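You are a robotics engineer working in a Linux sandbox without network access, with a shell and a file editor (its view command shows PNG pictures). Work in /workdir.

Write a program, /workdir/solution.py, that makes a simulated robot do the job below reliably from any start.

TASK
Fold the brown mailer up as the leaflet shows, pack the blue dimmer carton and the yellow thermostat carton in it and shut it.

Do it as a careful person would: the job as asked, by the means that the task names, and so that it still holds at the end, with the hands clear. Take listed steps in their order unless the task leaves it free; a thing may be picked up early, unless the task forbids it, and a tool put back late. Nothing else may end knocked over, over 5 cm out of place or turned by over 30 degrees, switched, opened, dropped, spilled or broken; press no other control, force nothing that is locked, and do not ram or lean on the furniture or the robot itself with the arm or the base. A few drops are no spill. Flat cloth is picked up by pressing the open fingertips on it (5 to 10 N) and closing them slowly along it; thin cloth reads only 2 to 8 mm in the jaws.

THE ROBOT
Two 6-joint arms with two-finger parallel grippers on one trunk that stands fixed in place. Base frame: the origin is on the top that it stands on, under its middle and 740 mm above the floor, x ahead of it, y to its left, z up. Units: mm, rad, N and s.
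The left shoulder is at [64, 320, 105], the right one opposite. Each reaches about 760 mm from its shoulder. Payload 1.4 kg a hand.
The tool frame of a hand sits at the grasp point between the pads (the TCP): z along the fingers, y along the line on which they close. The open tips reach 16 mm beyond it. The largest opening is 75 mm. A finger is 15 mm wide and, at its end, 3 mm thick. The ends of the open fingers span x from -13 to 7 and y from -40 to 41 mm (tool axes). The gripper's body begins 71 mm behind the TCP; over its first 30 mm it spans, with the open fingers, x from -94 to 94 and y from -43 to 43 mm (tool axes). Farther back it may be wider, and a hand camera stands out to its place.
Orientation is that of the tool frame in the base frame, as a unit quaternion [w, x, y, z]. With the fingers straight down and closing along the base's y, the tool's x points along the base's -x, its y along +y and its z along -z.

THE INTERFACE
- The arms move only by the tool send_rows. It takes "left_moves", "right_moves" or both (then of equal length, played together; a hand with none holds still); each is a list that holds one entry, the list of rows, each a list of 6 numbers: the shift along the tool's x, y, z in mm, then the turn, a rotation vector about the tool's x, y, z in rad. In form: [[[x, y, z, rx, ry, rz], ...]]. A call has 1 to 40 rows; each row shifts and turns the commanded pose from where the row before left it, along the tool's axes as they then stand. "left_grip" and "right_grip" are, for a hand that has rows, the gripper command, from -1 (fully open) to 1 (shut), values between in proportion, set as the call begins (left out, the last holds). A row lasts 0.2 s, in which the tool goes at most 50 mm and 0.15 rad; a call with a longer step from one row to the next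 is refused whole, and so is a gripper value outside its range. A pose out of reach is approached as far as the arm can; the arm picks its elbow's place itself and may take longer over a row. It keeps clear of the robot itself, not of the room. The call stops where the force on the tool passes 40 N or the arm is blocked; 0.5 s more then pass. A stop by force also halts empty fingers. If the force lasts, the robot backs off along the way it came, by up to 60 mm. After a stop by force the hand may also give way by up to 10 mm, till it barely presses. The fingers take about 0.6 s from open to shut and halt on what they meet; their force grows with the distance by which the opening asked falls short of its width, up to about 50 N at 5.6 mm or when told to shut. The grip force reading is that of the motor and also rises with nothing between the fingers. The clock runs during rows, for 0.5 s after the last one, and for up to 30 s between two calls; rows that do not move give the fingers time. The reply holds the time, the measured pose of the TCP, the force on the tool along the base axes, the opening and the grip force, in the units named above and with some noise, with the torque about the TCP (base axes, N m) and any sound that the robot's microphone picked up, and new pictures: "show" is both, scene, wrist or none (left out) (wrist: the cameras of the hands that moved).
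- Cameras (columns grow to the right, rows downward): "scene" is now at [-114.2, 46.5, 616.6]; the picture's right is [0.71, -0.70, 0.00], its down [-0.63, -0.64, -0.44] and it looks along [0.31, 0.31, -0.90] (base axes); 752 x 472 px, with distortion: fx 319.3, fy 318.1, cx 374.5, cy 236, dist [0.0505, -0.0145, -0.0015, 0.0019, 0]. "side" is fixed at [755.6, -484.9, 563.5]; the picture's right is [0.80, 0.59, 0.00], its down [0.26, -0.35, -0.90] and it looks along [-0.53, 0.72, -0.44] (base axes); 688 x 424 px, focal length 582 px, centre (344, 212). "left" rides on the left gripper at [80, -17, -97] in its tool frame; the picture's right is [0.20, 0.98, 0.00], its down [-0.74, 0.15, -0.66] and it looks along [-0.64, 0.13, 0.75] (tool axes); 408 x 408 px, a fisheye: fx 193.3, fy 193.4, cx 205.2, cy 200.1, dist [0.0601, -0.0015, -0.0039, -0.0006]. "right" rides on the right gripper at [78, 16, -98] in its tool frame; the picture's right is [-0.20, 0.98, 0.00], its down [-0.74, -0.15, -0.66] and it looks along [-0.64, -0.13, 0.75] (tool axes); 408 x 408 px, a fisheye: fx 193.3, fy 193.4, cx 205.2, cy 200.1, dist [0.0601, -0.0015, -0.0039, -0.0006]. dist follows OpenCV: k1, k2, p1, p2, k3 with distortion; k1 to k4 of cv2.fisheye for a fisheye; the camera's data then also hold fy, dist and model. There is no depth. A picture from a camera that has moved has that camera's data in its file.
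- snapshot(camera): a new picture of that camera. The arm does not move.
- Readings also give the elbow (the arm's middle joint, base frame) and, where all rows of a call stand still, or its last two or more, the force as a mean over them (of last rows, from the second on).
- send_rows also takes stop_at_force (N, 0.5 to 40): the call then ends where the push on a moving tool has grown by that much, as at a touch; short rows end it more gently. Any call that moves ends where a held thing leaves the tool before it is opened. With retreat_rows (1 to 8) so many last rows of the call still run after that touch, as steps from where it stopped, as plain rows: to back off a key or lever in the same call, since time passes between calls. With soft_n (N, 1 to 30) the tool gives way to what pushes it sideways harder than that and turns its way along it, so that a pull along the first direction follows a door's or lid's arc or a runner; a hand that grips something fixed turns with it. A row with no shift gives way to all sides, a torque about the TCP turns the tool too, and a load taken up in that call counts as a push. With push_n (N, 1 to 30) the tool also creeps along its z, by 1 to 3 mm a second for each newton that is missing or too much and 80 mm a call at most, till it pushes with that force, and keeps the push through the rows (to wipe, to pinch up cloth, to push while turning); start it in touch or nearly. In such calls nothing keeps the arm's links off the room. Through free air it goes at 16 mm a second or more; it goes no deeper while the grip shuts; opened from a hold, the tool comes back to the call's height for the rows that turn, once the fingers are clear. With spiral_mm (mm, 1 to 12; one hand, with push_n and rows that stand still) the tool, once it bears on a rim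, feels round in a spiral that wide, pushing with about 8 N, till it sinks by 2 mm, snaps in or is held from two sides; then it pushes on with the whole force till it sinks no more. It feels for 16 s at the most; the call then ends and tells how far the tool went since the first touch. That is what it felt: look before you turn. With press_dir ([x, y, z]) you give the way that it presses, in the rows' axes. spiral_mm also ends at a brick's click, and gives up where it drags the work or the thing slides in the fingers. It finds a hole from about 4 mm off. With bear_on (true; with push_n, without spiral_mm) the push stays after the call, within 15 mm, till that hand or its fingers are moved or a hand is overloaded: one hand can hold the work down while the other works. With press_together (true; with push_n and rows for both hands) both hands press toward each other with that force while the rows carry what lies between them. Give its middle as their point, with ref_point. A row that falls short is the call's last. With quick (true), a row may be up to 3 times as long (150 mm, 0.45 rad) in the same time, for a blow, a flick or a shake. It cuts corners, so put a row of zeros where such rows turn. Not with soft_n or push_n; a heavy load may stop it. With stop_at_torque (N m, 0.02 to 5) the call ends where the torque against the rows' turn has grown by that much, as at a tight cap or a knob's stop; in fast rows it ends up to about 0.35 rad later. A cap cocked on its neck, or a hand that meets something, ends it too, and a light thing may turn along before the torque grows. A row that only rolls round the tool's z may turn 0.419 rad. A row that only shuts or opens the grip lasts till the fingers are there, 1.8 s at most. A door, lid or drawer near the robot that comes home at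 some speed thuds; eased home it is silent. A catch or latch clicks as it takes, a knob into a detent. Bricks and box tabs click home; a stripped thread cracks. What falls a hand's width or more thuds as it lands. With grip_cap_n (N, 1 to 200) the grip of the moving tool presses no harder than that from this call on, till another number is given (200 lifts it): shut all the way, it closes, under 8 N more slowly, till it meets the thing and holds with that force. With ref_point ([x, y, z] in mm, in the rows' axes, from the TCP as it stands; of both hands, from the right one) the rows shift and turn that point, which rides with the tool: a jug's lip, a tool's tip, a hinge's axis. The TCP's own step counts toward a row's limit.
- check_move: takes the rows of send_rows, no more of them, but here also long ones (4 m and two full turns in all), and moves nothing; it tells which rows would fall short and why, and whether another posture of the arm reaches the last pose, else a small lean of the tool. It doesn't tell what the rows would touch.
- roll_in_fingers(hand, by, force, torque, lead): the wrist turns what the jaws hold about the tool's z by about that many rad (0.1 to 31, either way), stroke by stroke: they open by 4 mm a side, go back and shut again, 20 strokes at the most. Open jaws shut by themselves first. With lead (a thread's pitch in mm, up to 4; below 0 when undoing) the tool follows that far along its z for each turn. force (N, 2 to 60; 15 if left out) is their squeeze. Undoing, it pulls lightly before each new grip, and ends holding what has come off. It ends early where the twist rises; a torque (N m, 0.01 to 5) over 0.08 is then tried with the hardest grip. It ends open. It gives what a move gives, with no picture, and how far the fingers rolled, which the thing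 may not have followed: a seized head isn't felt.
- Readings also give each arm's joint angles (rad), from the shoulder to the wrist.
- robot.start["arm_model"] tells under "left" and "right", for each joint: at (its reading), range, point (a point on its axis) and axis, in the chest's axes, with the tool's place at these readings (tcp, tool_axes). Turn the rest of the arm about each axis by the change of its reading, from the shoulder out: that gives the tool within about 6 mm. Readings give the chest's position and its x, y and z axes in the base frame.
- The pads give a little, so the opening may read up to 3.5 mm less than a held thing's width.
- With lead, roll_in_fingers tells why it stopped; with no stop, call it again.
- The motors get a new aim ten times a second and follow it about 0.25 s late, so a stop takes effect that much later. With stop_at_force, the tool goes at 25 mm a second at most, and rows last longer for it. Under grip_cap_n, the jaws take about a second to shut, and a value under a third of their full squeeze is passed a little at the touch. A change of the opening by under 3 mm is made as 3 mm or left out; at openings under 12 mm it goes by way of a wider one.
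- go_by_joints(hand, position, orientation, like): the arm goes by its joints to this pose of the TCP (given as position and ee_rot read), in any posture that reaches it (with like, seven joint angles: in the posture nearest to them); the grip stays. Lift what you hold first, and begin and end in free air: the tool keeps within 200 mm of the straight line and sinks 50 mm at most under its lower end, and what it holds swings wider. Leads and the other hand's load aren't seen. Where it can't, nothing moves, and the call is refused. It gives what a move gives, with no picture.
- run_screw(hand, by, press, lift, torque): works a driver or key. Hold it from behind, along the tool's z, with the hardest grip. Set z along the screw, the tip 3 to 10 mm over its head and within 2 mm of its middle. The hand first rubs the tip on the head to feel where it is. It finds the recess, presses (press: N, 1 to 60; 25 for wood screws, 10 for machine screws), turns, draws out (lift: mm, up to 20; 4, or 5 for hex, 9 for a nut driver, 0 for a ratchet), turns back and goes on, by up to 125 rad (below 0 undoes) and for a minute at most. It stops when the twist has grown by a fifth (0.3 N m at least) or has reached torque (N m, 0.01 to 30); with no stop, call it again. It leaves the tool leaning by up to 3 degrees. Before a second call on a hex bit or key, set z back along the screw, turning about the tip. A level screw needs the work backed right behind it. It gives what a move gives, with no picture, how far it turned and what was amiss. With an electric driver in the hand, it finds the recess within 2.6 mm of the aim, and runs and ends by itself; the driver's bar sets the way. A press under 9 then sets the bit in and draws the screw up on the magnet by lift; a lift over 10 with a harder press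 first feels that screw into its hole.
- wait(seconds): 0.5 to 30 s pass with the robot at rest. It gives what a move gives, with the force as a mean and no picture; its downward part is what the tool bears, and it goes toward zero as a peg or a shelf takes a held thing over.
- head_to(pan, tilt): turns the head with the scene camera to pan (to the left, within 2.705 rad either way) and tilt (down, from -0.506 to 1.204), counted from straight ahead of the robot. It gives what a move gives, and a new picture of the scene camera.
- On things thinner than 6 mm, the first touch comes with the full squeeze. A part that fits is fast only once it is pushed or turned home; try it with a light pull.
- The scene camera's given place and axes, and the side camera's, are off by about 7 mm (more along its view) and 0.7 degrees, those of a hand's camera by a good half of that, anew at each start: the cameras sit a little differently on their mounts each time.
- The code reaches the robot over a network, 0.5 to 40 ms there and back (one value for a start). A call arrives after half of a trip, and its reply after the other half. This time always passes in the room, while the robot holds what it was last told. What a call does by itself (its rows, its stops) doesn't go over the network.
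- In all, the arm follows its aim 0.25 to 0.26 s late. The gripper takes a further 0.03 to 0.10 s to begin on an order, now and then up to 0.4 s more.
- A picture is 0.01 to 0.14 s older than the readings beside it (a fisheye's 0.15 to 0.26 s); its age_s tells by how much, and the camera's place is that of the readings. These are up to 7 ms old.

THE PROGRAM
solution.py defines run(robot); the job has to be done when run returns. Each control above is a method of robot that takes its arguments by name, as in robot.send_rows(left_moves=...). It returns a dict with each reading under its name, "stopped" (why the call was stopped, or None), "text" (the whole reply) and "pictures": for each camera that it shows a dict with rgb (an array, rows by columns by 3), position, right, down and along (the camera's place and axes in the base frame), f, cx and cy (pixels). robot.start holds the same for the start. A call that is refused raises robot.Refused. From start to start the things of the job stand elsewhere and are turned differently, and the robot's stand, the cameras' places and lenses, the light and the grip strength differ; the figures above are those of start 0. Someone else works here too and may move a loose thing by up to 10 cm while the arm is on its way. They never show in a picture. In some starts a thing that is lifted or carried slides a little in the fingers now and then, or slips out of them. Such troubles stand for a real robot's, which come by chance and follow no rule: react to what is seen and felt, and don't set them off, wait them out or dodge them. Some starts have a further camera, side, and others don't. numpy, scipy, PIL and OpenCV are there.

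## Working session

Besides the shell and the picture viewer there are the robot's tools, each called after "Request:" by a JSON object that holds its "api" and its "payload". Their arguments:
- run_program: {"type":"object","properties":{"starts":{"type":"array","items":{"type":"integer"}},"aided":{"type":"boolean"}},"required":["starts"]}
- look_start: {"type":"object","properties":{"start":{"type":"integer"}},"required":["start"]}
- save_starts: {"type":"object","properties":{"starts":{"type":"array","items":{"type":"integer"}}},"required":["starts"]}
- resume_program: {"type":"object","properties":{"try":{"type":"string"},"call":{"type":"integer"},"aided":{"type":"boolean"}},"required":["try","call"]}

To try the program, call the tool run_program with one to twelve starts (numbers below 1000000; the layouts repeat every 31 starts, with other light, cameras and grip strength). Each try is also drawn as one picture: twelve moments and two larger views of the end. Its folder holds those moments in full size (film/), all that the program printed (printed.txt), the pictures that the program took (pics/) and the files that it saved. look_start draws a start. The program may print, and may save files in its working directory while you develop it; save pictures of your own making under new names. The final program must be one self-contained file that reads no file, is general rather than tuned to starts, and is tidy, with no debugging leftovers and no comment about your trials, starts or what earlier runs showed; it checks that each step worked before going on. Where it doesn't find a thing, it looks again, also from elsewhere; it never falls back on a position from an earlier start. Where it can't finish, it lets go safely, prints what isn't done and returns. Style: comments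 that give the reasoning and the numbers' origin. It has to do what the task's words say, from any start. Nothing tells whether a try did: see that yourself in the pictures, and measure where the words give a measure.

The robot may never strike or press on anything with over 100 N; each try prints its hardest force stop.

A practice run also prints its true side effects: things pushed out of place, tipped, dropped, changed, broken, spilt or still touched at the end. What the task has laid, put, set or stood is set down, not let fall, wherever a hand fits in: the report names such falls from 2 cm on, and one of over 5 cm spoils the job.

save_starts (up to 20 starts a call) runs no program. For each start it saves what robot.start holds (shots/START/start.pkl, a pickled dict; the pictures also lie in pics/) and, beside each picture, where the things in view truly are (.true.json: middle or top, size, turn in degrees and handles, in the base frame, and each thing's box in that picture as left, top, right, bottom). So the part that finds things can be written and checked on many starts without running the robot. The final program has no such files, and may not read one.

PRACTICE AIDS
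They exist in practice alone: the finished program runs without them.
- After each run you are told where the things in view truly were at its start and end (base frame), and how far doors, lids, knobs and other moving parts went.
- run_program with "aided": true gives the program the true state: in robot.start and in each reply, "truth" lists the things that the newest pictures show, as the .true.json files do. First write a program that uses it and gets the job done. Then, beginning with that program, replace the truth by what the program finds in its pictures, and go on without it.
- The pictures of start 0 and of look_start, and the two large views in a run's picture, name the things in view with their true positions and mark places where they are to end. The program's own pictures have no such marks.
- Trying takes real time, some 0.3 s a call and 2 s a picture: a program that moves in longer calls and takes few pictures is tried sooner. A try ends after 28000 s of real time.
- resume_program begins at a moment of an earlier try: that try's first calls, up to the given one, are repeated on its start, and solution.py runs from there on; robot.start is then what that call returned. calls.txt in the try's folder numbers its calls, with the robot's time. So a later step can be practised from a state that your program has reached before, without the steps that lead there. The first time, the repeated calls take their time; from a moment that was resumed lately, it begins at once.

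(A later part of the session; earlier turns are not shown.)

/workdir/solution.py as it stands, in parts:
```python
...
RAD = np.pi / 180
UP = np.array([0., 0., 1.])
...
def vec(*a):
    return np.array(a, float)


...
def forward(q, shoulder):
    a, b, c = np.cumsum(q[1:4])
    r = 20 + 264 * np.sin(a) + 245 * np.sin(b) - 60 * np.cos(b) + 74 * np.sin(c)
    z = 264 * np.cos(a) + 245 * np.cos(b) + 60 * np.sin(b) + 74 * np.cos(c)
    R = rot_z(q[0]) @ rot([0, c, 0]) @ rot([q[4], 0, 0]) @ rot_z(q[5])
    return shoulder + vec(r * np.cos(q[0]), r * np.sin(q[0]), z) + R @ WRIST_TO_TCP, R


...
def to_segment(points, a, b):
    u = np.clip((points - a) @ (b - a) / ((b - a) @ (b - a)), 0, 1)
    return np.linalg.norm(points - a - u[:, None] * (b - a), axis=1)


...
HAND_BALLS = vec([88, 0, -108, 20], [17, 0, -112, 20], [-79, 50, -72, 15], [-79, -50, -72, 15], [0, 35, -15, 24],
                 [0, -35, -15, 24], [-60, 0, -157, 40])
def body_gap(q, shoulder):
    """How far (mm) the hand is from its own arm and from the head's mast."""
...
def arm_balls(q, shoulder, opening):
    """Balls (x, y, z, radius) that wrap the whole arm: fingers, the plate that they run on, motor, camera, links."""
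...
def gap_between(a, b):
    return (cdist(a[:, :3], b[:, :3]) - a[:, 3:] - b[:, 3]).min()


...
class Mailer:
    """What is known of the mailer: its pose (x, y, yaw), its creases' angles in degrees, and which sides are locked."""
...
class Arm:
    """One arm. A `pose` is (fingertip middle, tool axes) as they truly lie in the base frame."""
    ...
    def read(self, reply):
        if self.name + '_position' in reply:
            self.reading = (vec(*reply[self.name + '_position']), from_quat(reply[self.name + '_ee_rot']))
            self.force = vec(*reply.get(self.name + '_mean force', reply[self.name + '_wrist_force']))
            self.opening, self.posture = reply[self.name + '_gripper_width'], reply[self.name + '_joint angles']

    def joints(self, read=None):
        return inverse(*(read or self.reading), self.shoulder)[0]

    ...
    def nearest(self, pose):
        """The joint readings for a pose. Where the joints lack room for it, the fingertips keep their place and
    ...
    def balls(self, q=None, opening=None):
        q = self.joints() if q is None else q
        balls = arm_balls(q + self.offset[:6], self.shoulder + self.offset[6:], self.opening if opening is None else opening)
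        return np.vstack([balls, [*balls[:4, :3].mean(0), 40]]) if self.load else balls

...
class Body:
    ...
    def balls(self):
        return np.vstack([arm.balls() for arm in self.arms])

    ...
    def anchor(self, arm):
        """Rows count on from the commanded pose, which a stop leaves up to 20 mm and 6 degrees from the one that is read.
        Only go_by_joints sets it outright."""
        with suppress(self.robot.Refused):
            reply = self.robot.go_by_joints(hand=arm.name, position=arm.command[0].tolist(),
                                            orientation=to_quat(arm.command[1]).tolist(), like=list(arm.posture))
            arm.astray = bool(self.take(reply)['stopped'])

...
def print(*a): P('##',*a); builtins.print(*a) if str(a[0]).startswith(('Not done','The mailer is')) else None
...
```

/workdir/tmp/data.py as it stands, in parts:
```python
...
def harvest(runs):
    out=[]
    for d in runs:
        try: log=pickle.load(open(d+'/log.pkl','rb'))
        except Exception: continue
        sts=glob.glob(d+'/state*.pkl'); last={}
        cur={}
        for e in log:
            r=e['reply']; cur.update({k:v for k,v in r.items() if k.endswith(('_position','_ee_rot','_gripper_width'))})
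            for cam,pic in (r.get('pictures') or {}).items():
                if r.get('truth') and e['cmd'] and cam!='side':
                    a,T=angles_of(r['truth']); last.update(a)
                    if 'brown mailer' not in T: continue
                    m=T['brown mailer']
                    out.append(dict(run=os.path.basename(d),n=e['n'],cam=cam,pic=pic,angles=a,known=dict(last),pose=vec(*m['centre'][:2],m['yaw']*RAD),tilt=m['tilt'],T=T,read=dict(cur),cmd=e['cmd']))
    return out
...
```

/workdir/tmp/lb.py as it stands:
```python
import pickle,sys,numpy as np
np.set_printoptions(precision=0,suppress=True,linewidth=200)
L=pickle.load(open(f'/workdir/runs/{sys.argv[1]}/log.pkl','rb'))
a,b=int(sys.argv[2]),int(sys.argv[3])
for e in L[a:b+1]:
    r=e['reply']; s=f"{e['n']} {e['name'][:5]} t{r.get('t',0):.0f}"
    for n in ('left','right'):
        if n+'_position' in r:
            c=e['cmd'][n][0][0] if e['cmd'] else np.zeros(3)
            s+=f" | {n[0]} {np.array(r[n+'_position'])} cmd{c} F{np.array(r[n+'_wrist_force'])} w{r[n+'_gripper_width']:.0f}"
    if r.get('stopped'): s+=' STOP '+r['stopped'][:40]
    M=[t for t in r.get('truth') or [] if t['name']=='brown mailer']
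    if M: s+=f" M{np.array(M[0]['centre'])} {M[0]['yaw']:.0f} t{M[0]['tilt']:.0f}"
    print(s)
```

```bash
cd /workdir; sed -n 108,131p src/a_geom.py; python3 tmp/lb.py 088_start8 136 141 | cut -c1-260; python3 tmp/lg.py 088_start8 136 141 | cut -c1-200; python3 tmp/lg.py 088_start0 100 166 | cut -c1-170
```

```text
    return q, (510 - d) / 100


def to_segment(points, a, b):
    u = np.clip((points - a) @ (b - a) / ((b - a) @ (b - a)), 0, 1)
    return np.linalg.norm(points - a - u[:, None] * (b - a), axis=1)


# Balls round the hand's camera, rack ends, fingertips and wrist (tool axes, radius); their sizes and
# those of the robot's foot, upper arm and mast are fitted to what check_move refuses.
HAND_BALLS = vec([88, 0, -108, 20], [17, 0, -112, 20], [-79, 50, -72, 15], [-79, -50, -72, 15], [0, 35, -15, 24],
                 [0, -35, -15, 24], [-60, 0, -157, 40])


def body_gap(q, shoulder):
    """How far (mm) the hand is from its own arm and from the head's mast."""
    p, R = forward(q, shoulder)
    balls, out = HAND_BALLS[:, :3] @ R.T + p, vec(np.cos(q[0]), np.sin(q[0]), 0)
    pivot = shoulder + 20 * out
    elbow = pivot + 264 * (np.sin(q[1]) * out + np.cos(q[1]) * UP)
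    rods = ((shoulder - 105 * UP, pivot, 58), (pivot, elbow, 45), (vec(25, 0, 0), vec(-181, 0, 612), 50))
    return min((to_segment(balls, a, b) - HAND_BALLS[:, 3]).min() - radius for a, b, radius in rods)


136 send_ t329 | l [249. 183.  64.] cmd[250. 183.  61.] F[0. 1. 1.] w0 | r [276. -26.  33.] cmd[276. -27.  33.] F[2. 0. 2.] w0 M[290.  -4.   2.] -91 t0
137 send_ t333 | l [249. 183.  64.] cmd[250. 183.  61.] F[1. 2. 1.] w0 | r [273. -32.  20.] cmd[237. -83. -23.] F[-1. -0. 17.] w0 M[290.  -4.   2.] -91 t0
138 send_ t334 | l [202. 174.  37.] cmd[187. 135.  26.] F[ 1. -2.  3.] w0 | r [273. -32.  20.] cmd[237. -83. -23.] F[-0.  0. 16.] w0 M[290.  -4.   2.] -91 t0
139 go_by t335 | l [208. 178.  35.] cmd[209. 178.  36.] F[-5. -0. -5.] w0 | r [273. -32.  20.] cmd[237. -83. -23.] F[-0.  0. 16.] w0 M[290.  -4.   2.] -91 t0
140 send_ t336 | l [204. 176.  35.] cmd[187. 135.  26.] F[ 3.  1. -0.] w0 | r [273. -32.  20.] cmd[237. -83. -23.] F[ 1.  0. 17.] w0 M[290.  -4.   2.] -91 t0
141 go_by t337 | l [208. 178.  35.] cmd[209. 178.  36.] F[-4. -1. -0.] w0 | r [273. -32.  20.] cmd[237. -83. -23.] F[-1.  1. 16.] w0 M[290.  -4.   2.] -91 t0
136 t329  | l -178,-41,68 e0,-1,3 F-1,0,1 w0 | r 20,-8,13 e-1,0,1 F0,2,2 w0 | M=290,-4,-91 lfe=-35 lbe=-37 rbe=-36 rfe=-35 fw=90 bw=86 tf=-1  
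137 t333  | r 26,-11,-0 e-55,37,43 F0,-1,17 w0 |   
138 t334  | l -163,-89,45 e-46,19,10 F2,1,3 w0 |   
139 t335 go_b | l -168,-82,43 e-1,-1,-1 F0,-5,-5 w0 |   
140 t336  | l -165,-87,43 e-48,21,8 F-1,3,-0 w0 |   
141 t337 go_b | l -168,-82,43 e-1,0,-1 F1,-4,-0 w0 |   
100 t240  | l -52,5,13 e1,-2,1 F0,-2,5 w0 | r 54,-154,38 e2,-2,1 F0,0,0 w0 | M=285,15,-6 rlw=1 rbe=-35 row=-2 bw=91 fw=28 tf=-1 lbe=-35  
101 t243  | l -58,4,1 e40,-30,42 F-2,2,25 w0 |   
102 t245  | r 51,-109,14 e0,-1,2 F1,-2,2 w0 |   
103 t246  | r 51,-97,33 e-3,-8,-12 F-1,-1,-5 w0 | fw=44  
104 t248  | r 51,-87,43 e-2,-13,-18 F0,-2,-4 w0 | fw=57  
105 t249  | r 51,-73,50 e-1,-14,-13 F0,-4,-3 w0 | fw=73  
106 t250  | r 51,-53,52 e0,-12,-8 F-1,-5,1 w0 | fw=96  
107 t252  | r 46,-34,46 e-3,-8,-2 F-2,-5,1 w0 | fw=119  
108 t253  | r 47,-23,38 e-4,-8,1 F-1,-5,2 w0 | lfe=-1 rfe=-1 fw=135  
109 t254  | r 46,-21,36 e23,20,71 F-1,-5,5 w0 | lfe=-5 rfe=-5 fw=137  
110 t255  |   
111 t256  | r 47,-22,37 e0,-1,1 F1,-1,1 w0 | fw=136  
112 t257 go_b | lfe=-4 rfe=-4  
113 t258  | r 47,-25,37 e1,-2,1 F-1,-2,1 w20 | M=285,16,-5 lfe=-3 rfe=-3 bw=90 fw=135  
114 t260  | r 42,-60,83 e-1,0,-4 F0,1,-1 w20 | lfe=-1 rfe=-1 fw=78  
115 t262  | l -54,5,6 e4,0,6 F-1,3,3 w0 |   
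116 t263  | l -53,3,7 e5,-2,6 F1,0,3 w20 |   
117 t265  | l -83,6,55 e0,0,-5 F1,3,-4 w20 |   
118 t268  |   
119 t278  | l 79,320,314 e0,-1,3 F-2,1,-5 w75 | M=285,17,-5 bw=89  
120 t281  |   
121 t282 head |   
122 t294  | l -43,-74,90 e0,1,1 F-3,10,-5 w50 |   
123 t295 head |   
124 t297  | l -45,-65,33 e-2,-1,-3 F1,-3,1 w50 |   
125 t298  | l -43,-65,32 e-1,1,-3 F2,-5,0 w2 g50 | M=285,18,-6 bw=88  
126 t302  | l -44,-64,37 e3,0,-0 F0,0,0 w2 g50 | M=293,-2,-90 tilt3 row=1 fw=76  
127 t304  | l -46,-64,35 e1,1,-0 F1,0,1 w40 | M=294,-2,-90 row=0  
128 t305  | l -47,-75,86 e0,1,-3 F2,2,0 w40 |   
129 t309  |   
130 t310 head |   
131 t320  | l -176,-38,66 e1,2,1 F-1,-1,1 w0 |   
132 t324  | r 36,-12,88 e2,-2,-1 F1,-1,1 w0 |   
133 t325 head |   
134 t327  | r 25,-8,14 e1,1,2 F1,1,2 w0 | bw=85  
135 t331  | r 27,-11,3 e-56,40,47 F1,0,19 w0 |   
136 t333  | l -135,-87,33 e0,0,-2 F-2,4,-3 w0 |   
137 t335  | l -136,-62,38 e-1,-5,-7 F-2,-3,-0 w0 | lfe=10 fw=81  
138 t336  | l -129,-49,39 e-1,-6,-7 F-1,-2,-0 w0 | lfe=17 fw=95  
139 t337  | l -122,-49,28 e-1,-17,-12 F-1,-4,-1 w0 | lfe=23 fw=96  
140 t338  | l -123,-47,31 e0,-19,-14 F0,-6,-2 w0 | M=297,-3,-92 lfe=26 fw=95  
141 t340  | l -112,-52,35 e-4,-16,-10 F-3,-6,1 w0 | r 26,-12,4 e-58,40,47 F2,1,18 w0 | M=305,-8,-97 lfe=29 bw=84  
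142 t341  | l -109,-52,37 e-18,-5,-7 F-14,-6,4 w0 | r 25,-13,3 e-53,41,47 F4,2,19 w0 | M=310,-18,-101 lfe=30 lwt=1 low=-1 fw=96  
143 t342  | l -90,-66,34 e-8,-10,-9 F-4,-3,-1 w0 | r 24,-13,3 e-52,40,46 F4,0,21 w0 | M=312,-22,-103 lfe=40 low=0 fw=94  
144 t343  | l -87,-66,33 e-19,-5,-9 F-13,-4,6 w0 | lfe=42  
145 t344  | l -86,-66,32 e-23,-6,-12 F-16,-7,5 w0 | M=312,-24,-103 fw=93  
146 t346  | l -82,-68,30 e-31,3,-14 F-19,-1,8 w0 | r 22,-15,1 e-44,42,45 F5,1,21 w0 | M=312,-31,-102 lfe=46  
147 t346  | l -80,-68,29 e-34,6,-19 F-23,3,12 w0 | r 22,-14,1 e-41,42,44 F8,2,24 w0 | M=311,-34,-102 lfe=47  
148 t349 wait |   
149 t352  | l -201,-50,59 e1,0,-1 F1,-2,-4 w0 | lfe=25 fw=78  
150 t354  | l -160,59,31 e1,-1,-4 F-4,6,-1 w0 |   
151 t356  | l -168,4,31 e3,2,-4 F-1,1,0 w0 |   
152 t357  | l -175,14,36 e1,1,-2 F1,-2,-1 w0 |   
153 t358  | l -168,0,36 e-1,1,-3 F-1,1,0 w0 |   
154 t359  | l -154,-11,38 e-1,2,-1 F-2,5,-2 w0 |   
155 t360  | l -136,-17,37 e1,1,-2 F-1,1,-1 w0 |   
156 t362  | l -120,-12,39 e0,1,-3 F0,3,0 w0 |   
157 t363  | l -119,-20,37 e0,-1,-2 F-1,3,1 w0 |   
158 t364  | l -102,-4,38 e-1,-1,-5 F-1,1,-2 w0 |   
159 t365  | l -101,-7,41 e0,3,0 F2,5,0 w0 |   
160 t366  | l -94,2,34 e-1,-2,-3 F-1,-1,0 w0 | lfe=24  
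161 t368 wait |   
162 t371  | l -201,-50,59 e1,0,-1 F4,-5,-1 w0 | lfe=21  
163 t374  | r 14,-22,85 e0,-1,-4 F0,0,-2 w0 | M=308,-27,-102 fw=77  
164 t378  |   
165 t381  |   
166 t382 head |   
```

```bash
cd /workdir; grep -h "!! call" runs/088_start*/out.txt | cut -c1-200 | sed 's/out of reach, approached as far as the arm can//' | cut -c1-150; grep -c "!! call" runs/088_start*/out.txt | tr '\n' ' '; cat tmp/t3.py | head -40
```

```text
  !! call 109 raise the front wall: right hand : row 3 (row 3: the arm would meet the other arm; short by 4.0 mm and 0.017 rad)
  !! call 110 raise the front wall: right hand : row 1 (row 1: the arm would meet the other arm; short by 20.0 mm and 0.07 rad)
  !! call 255 crease the left side wall: stopped in row 4 (right hand): the force on the tool passed its limit at 40 N (the readings are from after th
  !! call 469 roll the left side wall over: left hand : row 1 (row 1: the arm would meet the other arm; short by 3.0 mm and 0.017 rad)
  !! call 471 roll the left side wall over: left hand : row 1 (row 1: the arm would meet the other arm; short by 3.0 mm and 0.017 rad)
  !! call 306 roll the right side wall over: stopped in row 1 (right hand): the force on the tool passed its limit at 40 N (the readings are from afte
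  !! call 144 raise the back wall: stopped in row 3 (right hand): the force on the tool passed its limit at 40 N (the readings are from after the stop
  !! call 30 : stopped in row 21 (right hand): the force on the tool passed its limit at 40 N (the readings are from after the stop); the commanded po
  !! call 116 raise the back wall: stopped in row 6 (right hand): the arm was blocked (forearm on something outside); the commanded pose is now the me
  !! call 120 raise the back wall: stopped in row 4 (right hand): the force on the tool passed its limit at 40 N (the readings are from after the stop
  !! call 355 roll the right side wall over: stopped in row 4 (right hand): the held thing left the tool; the commanded pose is now the measured one
  !! call 108 raise the front wall: right hand : row 4 (row 4: the arm would meet the other arm; short by 4.0 mm and 0.017 rad)
  !! call 110 raise the front wall: right hand : row 1 (row 1: the arm would meet the other arm; short by 23.0 mm and 0.087 rad)
  !! call 110 raise the front wall: left hand : row 3 (row 3: the arm would meet the other arm; short by 6.0 mm and 0.017 rad)
  !! call 112 raise the front wall: left hand : row 1 (row 1: the arm would meet the other arm; short by 22.0 mm and 0.07 rad)
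  !! call 138 fold the left ears in: left hand : row 5 (row 5: the arm would meet the robot's body; short by 6.0 mm and 0.017 rad)
  !! call 140 fold the left ears in: left hand : row 1 (row 1: the arm would meet the robot's body; short by 39.0 mm and 0.07 rad)
  !! call 156 fold the left ears in: left hand : row 5 (row 5: the arm would meet the robot's body; short by 10.0 mm and 0.0 rad)
  !! call 158 fold the left ears in: left hand : row 1 (row 1: the arm would meet the robot's body; short by 40.0 mm and 0.035 rad)
runs/088_start0/out.txt:5 runs/088_start11/out.txt:1 runs/088_start15/out.txt:0 runs/088_start2/out.txt:1 runs/088_start22/out.txt:4 runs/088_start25/out.txt:2 runs/088_start3/out.txt:0 runs/088_start4/out.txt:2 runs/088_start5/out.txt:0 runs/088_start6/out.txt:0 runs/088_start7/out.txt:0 runs/088_start8/out.txt:4 import sys,pickle,os,glob; sys.path.insert(0,'/workdir'); os.chdir('/workdir/tmp')
from solution import *
import builtins; print=builtins.print
st=pickle.load(open('../shots/0/start.pkl','rb')); A={n:Arm(n,st) for n in('left','right')}
def parts(q,shoulder):
    p,R=forward(q,shoulder); balls,out=HAND_BALLS[:,:3]@R.T+p,vec(np.cos(q[0]),np.sin(q[0]),0); pivot=shoulder+20*out; elbow=pivot+264*(np.sin(q[1])*out+np.cos(q[1])*UP)
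    rods=((shoulder-105*UP,pivot,54),(pivot,elbow,45),(vec(25,0,0),vec(-181,0,612),50))
    G=np.array([to_segment(balls,a,b)-HAND_BALLS[:,3]-r for a,b,r in rods]); i,j=np.unravel_index(G.argmin(),G.shape); return round(G.min()),int(i),int(j)
for d in sorted(glob.glob('../runs/084_*')):
    L=pickle.load(open(d+'/log.pkl','rb')); best={}; own={}
    for e in L[1:]:
        if not e['cmd'] or e['name']!='send_rows': continue
        for n,a in A.items(): a.read(e['reply']); a.command=e['cmd'][n][0]
        B=[a.balls(a.joints(a.command)) for a in A.values()]; D=cdist(B[0][:,:3],B[1][:,:3])-B[0][:,3:]-B[1][:,3]; i,j=np.unravel_index(D.argmin(),D.shape)
        bad='meet' in e['reply']['text']; tag=e['tag'][:14]
        if D.min()<30 or bad: best[tag,bad]=min(best.get((tag,bad),(99,)),(round(D.min()),int(i),int(j),e['n']))
        for n,a in A.items():
            g=parts(a.joints(a.command),a.shoulder)
            if g[0]<20: own[tag,bad]=min(own.get((tag,bad),(99,)),(*g,e['n']))
            if bad and 'body' in e['reply']['text']: print('   reached',n,parts(a.joints(),a.shoulder))
    print(d[-7:],' '.join(f"{k[0]}{'!!' if k[1] else ''}{v}" for k,v in best.items()).replace(', ',','),'| own',' '.join(f"{k[0]}{'!!' if k[1] else ''}{v}" for k,v in own.items()).replace(', ',','))
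```

```bash
cd /workdir; cat > tmp/t4.py <<'E'
import sys,pickle,os,glob; sys.path.insert(0,'/workdir'); os.chdir('/workdir/tmp')
from solution import *
import builtins; print=builtins.print
st=pickle.load(open('../shots/0/start.pkl','rb')); A={n:Arm(n,st) for n in('left','right')}
def parts(q,shoulder):
    p,R=forward(q,shoulder); balls,out=HAND_BALLS[:,:3]@R.T+p,vec(np.cos(q[0]),np.sin(q[0]),0); pivot=shoulder+20*out; elbow=pivot+264*(np.sin(q[1])*out+np.cos(q[1])*UP)
    rods=((shoulder-105*UP,pivot,58),(pivot,elbow,45),(vec(25,0,0),vec(-181,0,612),50))
    G=np.array([to_segment(balls,a,b)-HAND_BALLS[:,3]-r for a,b,r in rods]); i,j=np.unravel_index(G.argmin(),G.shape); return round(G.min()),int(i),int(j)
def gap(off):
    for n,a in A.items(): a.offset=off[n]
    B=[a.balls(a.joints(a.command)) for a in A.values()]; D=cdist(B[0][:,:3],B[1][:,:3])-B[0][:,3:]-B[1][:,3]; i,j=np.unravel_index(D.argmin(),D.shape); return round(D.min()),int(i),int(j)
for d in sorted(glob.glob(f'../runs/{sys.argv[1]}_*')):
    L=pickle.load(open(d+'/log.pkl','rb')); best={}
    for e in L[1:]:
        if not e['cmd'] or e['name'] not in('send_rows','go_by_joints'): continue
        for n,a in A.items(): a.read(e['reply']); a.command=e['cmd'][n][0]
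        g=gap({n:np.zeros(9) for n in A}); gt=gap({n:e['cmd'][n][1] for n in A})
        bad='meet' in e['reply']['text']; tag=e['tag'][:15]
        if e['name']=='go_by_joints' and prevbad: print('   ',d[-7:],e['n'],tag,'last good: read',g,'true',gt,'own',[parts(a.joints(a.command),a.shoulder) for a in A.values()],prevbad)
        prevbad=bad and e['reply']['text'].split('would meet')[1][:17]
        if not bad and g[0]<25: best[tag]=min(best.get(tag,(99,)),(*g,gt[0]))
    print(d[-7:],' '.join(f'{k}{v}' for k,v in best.items()).replace(', ',','))
E
python3 tmp/t4.py 088 | cut -c1-330
```

```text
    _start0 470 roll the left s last good: read (8, 32, 32) true (14, 32, 32) own [(93, 2, 0), (112, 0, 0)]  the other arm; s
    _start0 472 roll the left s last good: read (8, 32, 32) true (14, 32, 32) own [(93, 2, 0), (112, 0, 0)]  the other arm; s
_start0 (11,19,32,19) raise the front(2,32,23,2) crease the left(5,32,32,13) roll the left s(-3,32,32,3)
start11 raise the front(15,32,23,7) crease the righ(23,32,32,17) crease the left(16,32,32,16) roll the right (13,32,32,8) roll the left s(16,32,32,19)
start15 (13,23,32,16) raise the front(5,23,32,5) crease the left(-1,32,32,4) crease the righ(7,32,32,14) roll the left s(-5,32,32,-1)
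_start2 
start22 raise the front(12,32,23,1) roll the right (22,32,32,16)
    start25 109 raise the front last good: read (1, 32, 23) true (1, 32, 23) own [(8, 2, 0), (161, 2, 0)]  the other arm; s
    start25 111 raise the front last good: read (1, 32, 23) true (1, 32, 23) own [(8, 2, 0), (161, 2, 0)]  the other arm; s
start25 (8,23,10,25) raise the front(-2,32,23,-1) crease the left(6,32,32,12) crease the righ(8,32,32,13) roll the left s(-2,32,32,4)
_start3 raise the front(21,23,32,0) crease the righ(22,32,32,15) roll the right (24,32,32,22)
    _start4 111 raise the front last good: read (-3, 23, 32) true (1, 23, 32) own [(185, 2, 0), (32, 2, 0)]  the other arm; s
    _start4 113 raise the front last good: read (-3, 23, 32) true (1, 23, 32) own [(185, 2, 0), (32, 2, 0)]  the other arm; s
_start4 raise the front(-3,23,32,1) crease the left(19,32,32,24) crease the righ(19,32,32,20) roll the left s(10,32,32,12)
_start5 (15,35,32,18)
_start6 raise the front(13,23,32,8)
_start7 raise the front(-1,32,23,1) crease the left(5,32,32,15) crease the righ(9,32,32,16) roll the left s(-4,32,32,6)
    _start8 139 fold the left e last good: read (200, 11, 32) true (205, 1, 14) own [(6, 0, 0), (81, 2, 0)]  the robot's body
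    _start8 141 fold the left e last good: read (200, 11, 32) true (205, 1, 14) own [(6, 0, 0), (81, 2, 0)]  the robot's body
    _start8 157 fold the left e last good: read (200, 11, 32) true (205, 1, 14) own [(7, 0, 0), (85, 2, 0)]  the robot's body
    _start8 159 fold the left e last good: read (200, 11, 32) true (205, 1, 14) own [(7, 0, 0), (85, 2, 0)]  the robot's body
_start8 raise the front(17,23,32,1) crease the righ(17,32,32,18) roll the left s(18,32,32,12)
```

```bash
cd /workdir; cat tmp/q.py; cat tmp/dry.py; diff <(sed -n '/^def raise_front_wall/,/^def carry/p' tmp/src_084/f_fold.py) <(sed -n '/^def raise_front_wall/,/^def carry/p' src/f_fold.py)
```

```text
import sys,os; os.environ['W']='1'; sys.argv=sys.argv[:2]
exec(open('/workdir/tmp/dry.py').read().split("def one(st)")[0])
import builtins
st=int(sys.argv[1]); F=Fake(st); S._OUT=sys.stdout; spy=S.Spy(F); job=S.Job(spy); v=job.body.head_view(); M=S.find_blank([v]); job.room=S.Room([v],[M])
for c in job.cartons: t=F.T[c.name]; c.pose=S.vec(*t['centre'][:2],(t['yaw']+90)*S.RAD); c.foot=8
job.know(M); np.set_printoptions(precision=0,suppress=True)
_g=S.Rehearsal.gaps
def gaps(s,p):
    d,i=s.obstacles.query(p); k=d.argmin(); S.NEAR=(p[k],s.obstacles.data[i[k]]); return _g(s,p)
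S.Rehearsal.gaps=gaps
_s2=S.Rehearsal.suffer
def test(acts,*poses):
    for p in poses:
        S.NEAR=None; c=job.strain(acts,9,S.vec(p[0],p[1],p[2]*S.RAD)); w=S.WHY; job.strain(acts,w[0]-.02,S.vec(p[0],p[1],p[2]*S.RAD)); print(p,w,S.NEAR if 'gaps' in w[2] else '')
exec(sys.stdin.read())
# dry run of the whole job against an ideal robot with mocked vision. dry.py START...
import sys,pickle,json,os,io,numpy as np,time
sys.path.insert(0,'/workdir'); os.makedirs('/workdir/tmp/dry',exist_ok=True); os.chdir('/workdir/tmp/dry')
import solution as S
from scipy.spatial.transform import Rotation as Rot
class Fake:
    class Refused(Exception): pass
    def __init__(s,st):
        s.start=pickle.load(open(f'../../shots/{st}/start.pkl','rb')); s.T={t['name']:t for t in json.load(open(f'../../shots/{st}/pics/000_scene.true.json'))['things']}
        s.cur=dict(s.start); s.cur['stopped']=None; s.cur['text']=''
    def send_rows(s,**k):
        for h in('left','right'):
            if h+'_moves' in k:
                p=np.array(s.cur[h+'_position'],float);R=S.from_quat(s.cur[h+'_ee_rot']); assert len(k[h+'_moves'][0])<=40; n=len(k[h+'_moves'][0])
                if h+'_grip' in k: s.cur[h+'_gripper_width']=37.5*(1-k[h+'_grip'])
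                for r in k[h+'_moves'][0]:
                    assert np.linalg.norm(r[:3])<=50 and np.linalg.norm(r[3:])<=.15,r
                    p=p+R@r[:3];R=R@S.rot(r[3:])
                q=Rot.from_matrix(R).as_quat(); s.cur[h+'_position']=list(p); s.cur[h+'_ee_rot']=[q[3],*q[:3]]
        s.cur['t']+=.2*n+.5
        return dict(s.cur,heard='click')
    def __getattr__(s,n): return lambda **k:dict(s.cur)
class Sg:
    def doubt(s,m): return 0,1
S.see_mailer=lambda v,g,o:(g[0].copy(),Sg()); S.follow_mailer=lambda v,m,o:(m.copy(),Sg())
def enter(s,pose,view,shots):
    s.poses.append(pose); s.looks+=[(a,) for a,v in shots.items() for _ in v]; return pose
S.Survey.enter=enter; S.Body.seen=S.Body.surveyed=S.Body.carton_seen=lambda *a:None
_l=S.Arm.loaded
S.Body.holds=lambda *a,**k:True
_mv=S.Body.move
_st=S.stroke
def stroke(b,m,paths):
    _st(b,m,paths)
    if not b.rehearses: S.P('   stroke from',(m.pose*[1,1,1/S.RAD]).round())
S.stroke=stroke
_c=S.carry
def carry(b,m,**k):
    _c(b,m,**k)
    if not b.rehearses: S.P('   carry to',(m.pose*[1,1,1/S.RAD]).round(),k['arm'].name,k['side'],k['x'])
S.carry=carry
S.Body.where=lambda b,a,e:e
_View=S.View
def head_view(b,pan=0):
    if not hasattr(b,'v0'): b.v0=_View(b.robot.start['pictures']['scene'],b.balls())
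    return b.v0
S.Body.head_view=head_view; S.Body.hand_view=lambda b,a:None
_suf=S.Rehearsal.suffer
def suffer(s,x):
    if x>s.strain:
        f=sys._getframe(1); l=f.f_locals; g=f.f_back
        while g.f_code.co_name in('go','reach','travel','touch','follow','bear','grip','together'): g=g.f_back
        S.WHY=(round(float(x),2),f.f_code.co_name,open(S.__file__).read().split('\n')[f.f_lineno-1].strip()[12:34] if os.environ.get('W') else '',l['arm'].name if 'arm' in l else '',g.f_code.co_name,g.f_lineno,str(l['pose'][0].round()) if 'pose' in l else '')
    _suf(s,x)
if os.environ.get('W'):
    S.Rehearsal.suffer=suffer; _pl=S.Body.planned
    def planned(b,step,cost,goal,least):
        c=b.robot.job.strain(step.trials,9,goal); _pl(b,step,cost,goal,least)
        if c>.3: S.P('      why',S.WHY)
        if goal is not None:
            c=b.robot.job.strain(step.trials,9,step.places[0])
            if c>.3: S.P('      ideal',S.WHY)
    S.Body.planned=planned
_mar=S.cv2.minAreaRect
def one(st):
    F=Fake(st); S._OUT=io.StringIO(); S.pickle=type('p',(),{'dump':staticmethod(lambda *a:None)}); S.open=lambda *a:None
    def find(c,view,area,room,m):
        if c.pose is None: t=F.T[c.name]; c.pose=S.vec(*t['centre'][:2],(t['yaw']+90)*S.RAD); c.foot=8
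        return True
    S.Carton.find=find
    S.cv2.minAreaRect=(lambda p:_mar(np.vstack([p,np.float32([[200,p[:,1].max()-1280]])]))) if F.start['head pan, tilt'][0]>.3 and st not in(2,22,15) else _mar
    S.run(F); return f'######## {st}\n'+S._OUT.getvalue()
if __name__=='__main__':
    from multiprocessing import Pool
    with Pool(2) as p:
        for t in p.imap(one,[int(a) for a in sys.argv[1:]]):
            L=[l for l in t.split('\n') if l and (os.environ.get('V') or not (l.startswith('==') and l.endswith('#1')) and not ('plan' in l and '->' not in l and float(l.split('here ')[1].split()[0])<.5))]
            print('\n'.join(L),flush=True)
5,6c5,6
<     wall, low = Crease((-52, -59), (0, -1)), (46, 90, 0, 4)
<     on_floor, steep = vec(70, 8, 4), (10, 180, 0, 10)
---
>     wall, low = Crease((-50, -59), (0, -1)), (46, 90, 0, 4)
>     on_floor, steep = vec(54, 6, 4), (16, 180, 0, 12)
12,13c12,15
<     hand.follow(*(wall.push(a, 50, low, force) for a, force in ((40, 3), (60, 5), (80, 5), (100, 5), (120, 5), (137, 6))), step=8)
<     hand.go(wall.push(146, 50, (41, 90, 0, 4), 15), wall.push(150, 50, (41, 90, 0, 4), 26), step=8, rest=SET)
---
>     # The push is led downward, which keeps the mailer from turning away, and near the edge, which leaves it room to.
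>     hand.follow(*(wall.push(a, radius, low, force, down) for a, radius, force, down in (
>         (40, 52, 3, 0), (60, 53, 5, 1), (80, 54, 5, 2), (100, 54, 5, 2), (120, 55, 5, 2), (137, 55, 6, 1))), step=8)
>     hand.go(wall.push(146, 55, (41, 90, 0, 4), 15, 2), wall.push(150, 55, (41, 90, 0, 4), 24, 2), step=8, rest=SET)
```

```bash
cd /workdir; cat > tmp/t5.py <<'E'
import sys,pickle,os,glob; sys.path.insert(0,'/workdir'); os.chdir('/workdir/tmp')
import solution as S
from solution import *
import builtins,inspect; print=builtins.print
st=pickle.load(open('../shots/0/start.pkl','rb'))
class B:
    arms=[Arm(n,st) for n in('left','right')]
    def other(s,a): return s.arms[1-s.arms.index(a)]
class R(Rehearsal):
    def move(s,paths,grip=(),**_):
        s.openings.update(grip); paths={a:p if isinstance(p,list) else [p] for a,p in paths.items()}
        for poses in zip(*paths.values()):
            for a,pose in zip(paths,poses):
                q,lean=a.nearest(pose); s.lean=max(s.lean,lean/RAD); s.places[a]=arm_balls(q,a.shoulder,s.openings.get(a) or 0); s.own=min(s.own,body_gap(q,a.shoulder))
            if len(s.places)==2: s.gap=min(s.gap,gap_between(*s.places.values()))
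def states(step):
    for d in sorted(glob.glob('../runs/088_*')):
        for f in sorted(glob.glob(d+'/state*.pkl'),key=lambda f:int(f.split('state')[-1][:-4])):
            z=pickle.load(open(f,'rb'))
            if z['step'].startswith(step): yield d.split('start')[-1],z; break
def trial(step,name,subs,**kw):
    src=inspect.getsource(getattr(S,name))
    for a,b in subs: assert a in src,a; src=src.replace(a,b)
    g=dict(vars(S)); exec(src,g); out=[]
    for s,z in states(step):
        b=B()
        for a,(o,_,_) in zip(b.arms,z['arms']): a.offset=o
        m=Mailer(z['m']['pose']); vars(m).update(pickle.loads(pickle.dumps(z['m']))); r=R(b,None,None,9); r.lean=0; r.gap=r.own=999
        g[name](r,m,**({'side':1 if 'right' in z['step'] else -1} if kw else {})); out.append(f'{s}:{r.gap:.0f}/{r.own:.0f}/{r.lean:.0f}')
    print(subs and [b for a,b in subs],'\n    ',' '.join(out))
exec(sys.stdin.read())
E
export OMP_NUM_THREADS=1 OPENBLAS_NUM_THREADS=1; python3 tmp/t5.py <<'E'
H='vec(54, 6, 4), (16, 180, 0, 12)'
T=lambda *s:trial('raise the front','raise_front_wall',s)
T()
T((H,'vec(70, 8, 4), (10, 180, 0, 10)'))
T((H,'vec(62, 6, 4), (22, 180, 0, 12)'))
T((H,'vec(62, 6, 4), (16, 180, 0, 20)'))
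T((H,'vec(66, 6, 4), (20, 180, 0, 14)'),('(-50, -59)','(-56, -59)'))
T((H,'vec(60, 6, 4), (26, 180, 0, 12)'),('(-50, -59)','(-56, -59)'))
E
```

```text
() 
     0:8/8/0 11:23/55/0 15:14/63/0 22:29/31/0 25:7/8/0 3:23/22/0 4:2/32/0 6:18/40/0 7:10/46/0 8:25/36/0
['vec(70, 8, 4), (10, 180, 0, 10)'] 
     0:2/10/0 11:19/55/0 15:10/65/0 22:26/36/0 25:3/10/0 3:18/26/0 4:-1/35/0 6:14/38/0 7:6/45/0 8:19/34/0
['vec(62, 6, 4), (22, 180, 0, 12)'] 
     0:23/5/2 11:38/47/0 15:26/57/0 22:44/25/0 25:26/6/2 3:38/10/0 4:18/22/0 6:35/28/0 7:27/36/0 8:44/25/0
['vec(62, 6, 4), (16, 180, 0, 20)'] 
     0:25/6/3 11:42/45/0 15:28/56/0 22:49/23/0 25:31/5/2 3:40/9/0 4:22/21/0 6:39/25/0 7:32/34/0 8:48/23/0
['vec(66, 6, 4), (20, 180, 0, 14)', '(-56, -59)'] 
     0:26/6/3 11:43/46/0 15:29/56/0 22:51/24/0 25:34/4/3 3:41/8/0 4:25/20/0 6:41/26/0 7:34/34/0 8:50/23/0
['vec(60, 6, 4), (26, 180, 0, 12)', '(-56, -59)'] 
     0:30/6/4 11:48/44/0 15:31/56/0 22:56/21/0 25:38/6/2 3:45/9/0 4:30/21/0 6:46/24/0 7:39/33/0 8:56/22/0
```

```bash
cd /workdir; export OMP_NUM_THREADS=1 OPENBLAS_NUM_THREADS=1; python3 tmp/t5.py <<'E'
L=pickle.load(open('../runs/088_start8/log.pkl','rb')); a=Arm('left',st)
np.set_printoptions(precision=0,suppress=True)
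for n in (137,138,139,140,156,157,158):
    e=L[n]; a.read(e['reply'])
    for w,(p,R_) in (('read',a.reading),('cmd',e['cmd']['left'][0])):
        q=a.joints((p,R_)); c=p+R_@vec(88,0,-108); c2=p+R_@vec(80,-17,-97)
        print(n,w,p,round(body_gap(q,a.shoulder)),'ball',c,round(np.hypot(*(c-a.shoulder)[:2])),'cam',c2,round(np.hypot(*(c2-a.shoulder)[:2])),q/RAD)
print(L[138]['reply']['text'][:600])
print(st['arm_model']['left'])
E
grep -n "FEET\|^MAST" src/*.py | cut -c1-220
```

```text
137 read [249. 183.  64.] 5 ball [121. 225. 100.] 97 cam [131. 206. 105.] 118 [ -9. -37. 154.  26.  27. -19.]
137 cmd [250. 183.  61.] 6 ball [123. 225.  98.] 98 cam [133. 206. 103.] 119 [ -8. -37. 154.  26.  27. -19.]
138 read [202. 174.  37.] 6 ball [ 70. 209.  67.] 92 cam [ 80. 190.  70.] 112 [-31. -56. 163.  30.   4. -32.]
138 cmd [187. 135.  26.] 36 ball [ 56. 171.  56.] 129 cam [ 65. 151.  58.] 149 [-53. -47. 163.  23. -12. -46.]
139 read [208. 178.  35.] 5 ball [ 76. 210.  67.] 91 cam [ 86. 191.  70.] 112 [-28. -54. 163.  29.   5. -30.]
139 cmd [209. 178.  36.] 6 ball [ 77. 210.  68.] 92 cam [ 88. 191.  71.] 113 [-28. -54. 163.  29.   5. -30.]
140 read [204. 176.  35.] 7 ball [ 72. 208.  67.] 93 cam [ 82. 189.  69.] 113 [-31. -55. 163.  30.   3. -32.]
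140 cmd [187. 135.  26.] 36 ball [ 56. 171.  56.] 129 cam [ 65. 151.  58.] 149 [-53. -47. 163.  23. -12. -46.]
156 read [206. 172.  37.] 7 ball [ 75. 208.  67.] 93 cam [ 85. 189.  70.] 114 [-31. -54. 163.  28.   5. -31.]
156 cmd [187. 131.  26.] 39 ball [ 55. 165.  56.] 135 cam [ 65. 146.  58.] 154 [-55. -46. 163.  22. -14. -47.]
157 read [208. 174.  36.] 7 ball [ 76. 209.  67.] 93 cam [ 86. 190.  70.] 113 [-30. -53. 163.  28.   5. -30.]
157 cmd [208. 174.  36.] 7 ball [ 78. 209.  68.] 93 cam [ 88. 190.  71.] 114 [-29. -53. 163.  28.   5. -30.]
158 read [206. 173.  36.] 7 ball [ 75. 208.  67.] 93 cam [ 85. 189.  70.] 114 [-30. -54. 163.  28.   5. -31.]
158 cmd [187. 131.  26.] 39 ball [ 55. 165.  56.] 135 cam [ 65. 146.  58.] 154 [-55. -46. 163.  22. -14. -47.]
t: 334.4
left_position: [201.5, 174.3, 36.7]
left_ee_rot: [0.295, 0.01, 0.931, -0.215]
left_wrist_force: [1.2, -2.3, 3.2]
left_moment: [0.04, 0.07, 0.11]
left_gripper_width: 0.0
left_gripper_force: 42.0
left_joint angles: [0.548, -0.984, 0.0, 2.85, 0.529, 1.506, 0.55]
left_elbow: [-111.0, 403.9, 250.9]
left hand out of reach, approached as far as the arm can: row 5 (row 5: the arm would meet the robot's body; short by 6.0 mm and 0.017 rad)
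right_position: [273.3, -31.8, 20.1]
right_ee_rot: [0.129, 0.068, 0.975, 0.167]
right_wrist_force: [-0.2, 0.3, 16.5]
right_moment: [0.02, 0.09, 0.02]
right_
{'at': [-1.3727, 0.30142, 0.0, 1.54514, 1.3001, 1.58301, -1.36485], 'range': [[-2.58309, 3.01942], [-1.53589, 2.05949], [0.0, 0.0], [0.03491, 3.05433], [-1.53589, 1.53589], [0.03491, 3.10669], [-2.05949, 2.05949]], 'point': [[60.0, 300.0, -40.9], [64.0, 319.6, 0.0], [64.0, 319.6, 0.0], [79.4, 396.4, 252.1], [129.0, 643.6, 243.2], [136.7, 682.0, 169.0], [128.5, 643.2, 133.9]], 'axis': [[0.0, 0.0, -1.0], [-0.9804, 0.1968, 0.0], [0.0, 0.0, 0.0], [-0.9804, 0.1968, 0.0], [-0.9804, 0.1968, 0.0], [0.1968, 0.9804, -0.005], [0.0129, 0.0025, 0.9999]], 'slides': [False, False, False, False, False, False, False], 'tcp': [82.8, 642.5, 3.5], 'tool_axes': [[-0.9999, -0.0078, 0.0129], [-0.0078, 1.0, -0.0024], [-0.0129, -0.0025, -0.9999]]}
src/b4_room.py:5:MAST = np.c_[np.linspace((25, 0, 0), (-181, 0, 612), 24), np.full(24, 32)]                 # as balls
src/b4_room.py:6:FEET = vec((25, 0, 0, 48), *((60, y + dy, 0, 55) for y in (-300, 300) for dy in (-70, 0, 70)))   # the mast's and the arms' plates
src/c_arm.py:296:        view = View(reply['pictures']['scene'], np.vstack([self.balls(), MAST, FEET]))
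```

```bash
cd /workdir; sed -n 1,102p src/b2_model.py; for s in 3 11 7 4 25 15; do echo "=== $s"; cut -c1-150 runs/088_start$s/out.txt | grep -v "^   [0-9]* t[0-9]* seen\|^survey\|plan.*here [0-9.]* cpu\|!! call" | awk '/roll the.*#2/{exit} {print}' | grep -v "^wall\|^[0-9]* t[0-9]* seen" | cut -c1-90 | tr '\n' ';' | sed 's/ the / /g; s/ side wall//g; s/== //g; s/  */ /g'; echo; done
```

```text
# ------------------------------------------------------------------ the hinged mailer

def mirrored(half):
    return half + [(-x, y) for x, y in half[::-1]]


def panel_table():
    """name: (parent, a point of the crease, direction away from it, outline), all on the flat blank.
    Side panels are named with + or - for their side."""
    ear = [(90, 63), (145, 64.5), (145, 103.5), (119.5, 117.3), (90, 119.5)]
    table = {'floor': (None, (0, 59), (0, -1), mirrored([(93.3, -59), (93.3, 59)])),
             'front': ('floor', (0, -59), (0, -1), mirrored([(90, -121.3), (90, -59)])),
             'back': ('floor', (0, 59), (0, 1), mirrored([(90, 59), (90, 122)])),
             'lid': ('back', (0, 122), (0, 1), mirrored([(82.2, 122), (82.2, 236.2)])),
             'tuck': ('lid', (0, 236.2), (0, 1), mirrored([(77, 236.2), (77, 270), (74, 281), (66, 289), (55, 291.5)]))}
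    for s, side in ((1, '+'), (-1, '-')):
        for name, parent, x, outline in (
                ('front ear', 'front', 90, [(x, -y) for x, y in ear]), ('back ear', 'back', 90, ear),
                ('outer', 'floor', 93.3, [(93.3, -60), (156.3, -60), (156.3, 60), (93.3, 60)]),
                ('top', 'outer' + side, 156.3, [(156.3, -58), (163.1, -56), (163.1, 56), (156.3, 58)]),
                ('inner', 'top' + side, 163.1, [(163.1, -56), (223, -53), (223, 53), (163.1, 56)]),
                ('wing', 'lid', 82.2, [(82.2, 124), (100, 129), (116, 143.5), (128, 160), (135.5, 173), (135.5, 208),
                                       (82.2, 227.3)])):
            table[name + side] = (parent, (s * x, 0), (s, 0), [(s * x, y) for x, y in outline])
    return table


PANELS = panel_table()
MID = 1.5                                # the creases lie in the middle of the card


def panel_frames(angles):
    """For each panel the turn and shift that take its flat points to mailer axes; angles in degrees."""
    frames = {None: (np.eye(3), np.zeros(3))}
    for name, (parent, point, away, _) in PANELS.items():
        (R, t), point = frames[parent], vec(*point, MID)
        fold = rot(vec(away[1], -away[0], 0) * angles.get(name, 0) * RAD)
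        frames[name] = (R @ fold, t + R @ (point - fold @ point))
    return frames


def on_panel(angles, name, x, y, z=MID):
    R, t = panel_frames(angles)[name]
    return R @ vec(x, y, z) + t


def panel_cloud(outline, spacing=14):
    """Points all over a flat panel."""
    corners = np.array(outline, np.float32)
    (x0, y0), (x1, y1) = corners.min(0), corners.max(0)
    grid = [(x, y) for x in np.linspace(x0, x1, int((x1 - x0) / spacing) + 2)
            for y in np.linspace(y0, y1, int((y1 - y0) / spacing) + 2)]
    return np.array([(x, y, MID) for x, y in grid if cv2.pointPolygonTest(corners, (float(x), float(y)), True) > -4])


CLOUDS = {name: panel_cloud(panel[3]) for name, panel in PANELS.items()}


SIGN = {1: '+', -1: '-'}


def side_creases(side):
    return [name + SIGN[side] for name in ('front ear', 'back ear', 'outer', 'top', 'inner')]


class Mailer:
    """What is known of the mailer: its pose (x, y, yaw), its creases' angles in degrees, and which sides are locked."""

    def __init__(self, pose, angles=None, locked=()):
        self.pose, self.angles, self.locked = np.array(pose, float), dict.fromkeys(PANELS, 0) | (angles or {}), set(locked)

    def copy(self, angles=None):
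        return Mailer(self.pose, self.angles | (angles or {}), self.locked)

    def lock(self, side):
        self.locked.add(side)
        self.angles.update(dict.fromkeys(side_creases(side) + ['front', 'back'], 90))

    def cloud(self):
        frames = panel_frames(self.angles)
        return placed(self.pose, np.vstack([points @ frames[name][0].T + frames[name][1] for name, points in CLOUDS.items()]))

    def spreads(self):
        """The creases that are free to move, and by how much (degrees) a fit may turn each at one go."""
        fixed = ['floor'] + [name for side in self.locked for name in side_creases(side)]
        return {name: 1 if self.locked and name in ('front', 'back') else 5 for name in PANELS if name not in fixed}

    def choices(self):
        """For each loose part, all the ways in which it may stand."""
        parts = [] if self.locked else [[{name: a, 'floor': 0} for a in range(0, 110, 6)] for name in ('back', 'front')]
        if not self.locked and self.angles['back'] < 62:               # the lid may outweigh the floor and tip it up
            parts.append([{'floor': a, 'back': a, 'front': b} for a in range(0, 45, 4) for b in range(0, 61, 10)])
        shutting = len(self.locked) == 2
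        parts.append([{'lid': a, 'tuck': b} for a in range(-12, 97 if shutting else 25, 6) for b in range(-15, 125 if shutting else 35, 12)])
        for side, sign in SIGN.items():
            if shutting:
                parts.append([{'wing' + sign: a} for a in range(0, 130, 10)])
            if side not in self.locked:
                parts += [[{ear + sign: a} for a in range(-24, 110, 8)] for ear in ('front ear', 'back ear')]
                parts.append([{'outer' + sign: a, 'top' + sign: b, 'inner' + sign: b} for a in range(0, 91, 10) for b in range(0, 91, 10)])
        return parts
=== 3
 plan raise back wall: here inf -> [315. -35. 186.] 0.47 cpu7;58 t120 raise back wall #1;96 t213 raise front wall #1; plan fold left ears in: here inf -> [325. -60. -90.] 0.48 cpu27;134 t333 fold left ears in #1; plan fold right ears in: here inf -> [ 355. 0. -110.] 0.76 cpu51;175 t426 fold right ears in #1; plan crease left: here inf -> [340. -80. -90.] 0.53 cpu65;216 t519 crease left #1; variant A; plan crease right: here 0.54 -> [295. 0. -90.] 0.30 cpu79;247 t604 crease right #1; variant B;273 t673 right long walls #1; plan roll left over: here 1.27 -> [295. -60. -90.] 0.45 cpu97;296 t736 roll left over #1;
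=== 11
 plan raise back wall: here inf -> [285. 15. -16.] 0.30 cpu5;66 t132 raise back wall #1;103 t225 raise front wall #1; plan fold right ears in: here inf -> [295. 20. -90.] 0.35 cpu25;130 t313 fold right ears in #1; plan fold left ears in: here 0.81 -> [295. 0. -90.] 0.32 cpu39;173 t404 fold left ears in #1;205 t472 fold right ears in #2;226 t519 crease right #1; variant B;252 t589 crease left #1; variant A;275 t649 right long walls #1;289 t690 roll right over #1;## stopped in row 1 (right hand): force on tool passed its limit at 40 N (the read;
=== 7
 plan raise back wall: here inf -> [285. 15. -16.] 0.30 cpu5;59 t128 raise back wall #1;96 t220 raise front wall #1; plan fold left ears in: here inf -> [295. 0. -90.] 0.30 cpu25;124 t314 fold left ears in #1;155 t382 fold right ears in #1;189 t451 crease left #1; variant B;215 t521 crease right #1; variant A;238 t581 right long walls #1;252 t623 roll left over #1;
=== 4
 plan raise back wall: here inf -> [315. -35. 186.] 0.47 cpu7;59 t129 raise back wall #1;96 t222 raise front wall #1;## a hand fell short of its way; plan fold left ears in: here inf -> [340. -80. -90.] 0.53 cpu26;131 t311 fold left ears in #1; plan fold right ears in: here inf -> [ 325. -40. -110.] 0.59 cpu43;171 t404 fold right ears in #1; plan crease left: here 1.14 -> [ 340. -60. -100.] 0.57 cpu57;214 t498 crease left #1; variant A; plan crease right: here 0.56 -> [325. -20. -90.] 0.39 cpu70;246 t584 crease right #1; variant B;272 t655 right long walls #1;286 t697 right long walls #2; plan roll left over: here 1.19 -> [325. -60. -90.] 0.47 cpu96;309 t763 roll left over #1;
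=== 25
 plan raise back wall: here inf -> [285. 15. -16.] 0.30 cpu4;58 t120 raise back wall #1;95 t211 raise front wall #1;## a hand fell short of its way; plan fold left ears in: here inf -> [295. 0. -90.] 0.30 cpu22;130 t301 fold left ears in #1; plan fold left ears in: here 0.71 -> [295. 0. -90.] 0.30 cpu37;174 t394 fold left ears in #2;206 t460 fold right ears in #1; plan crease left: here 0.50 -> [280. 0. -90.] 0.34 cpu57;247 t549 crease left #1; variant B;272 t618 crease right #1; variant A;295 t678 right long walls #1;309 t720 roll left over #1;
=== 15
 plan raise back wall: here inf -> [ 240. -115. 186.] 1.85 cpu19;75 t179 raise back wall #1; plan raise front wall: here 1.21 -> [ 225. -135. 196.] 0.64 cpu46;## hands cannot slide blank;## hands cannot slide blank;## hands cannot slide blank;## hands cannot slide blank;115 t316 raise front wall #1; plan fold left ears in: here inf -> [ 325. -180. -70.] 0.92 cpu85;143 t414 fold left ears in #1; plan fold right ears in: here inf -> [220. 40. -80.] 0.60 cpu99;186 t510 fold right ears in #1; plan crease left: here inf -> [ 220. -100. -90.] 0.61 cpu113;227 t604 crease left #1; variant B; plan crease right: here inf -> [235. 0. -80.] 0.53 cpu127;261 t699 crease right #1; variant A;284 t758 right long walls #1; plan roll left over: here inf -> [ 265. -120. -90.] 0.61 cpu145;307 t826 roll left over #1;
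```

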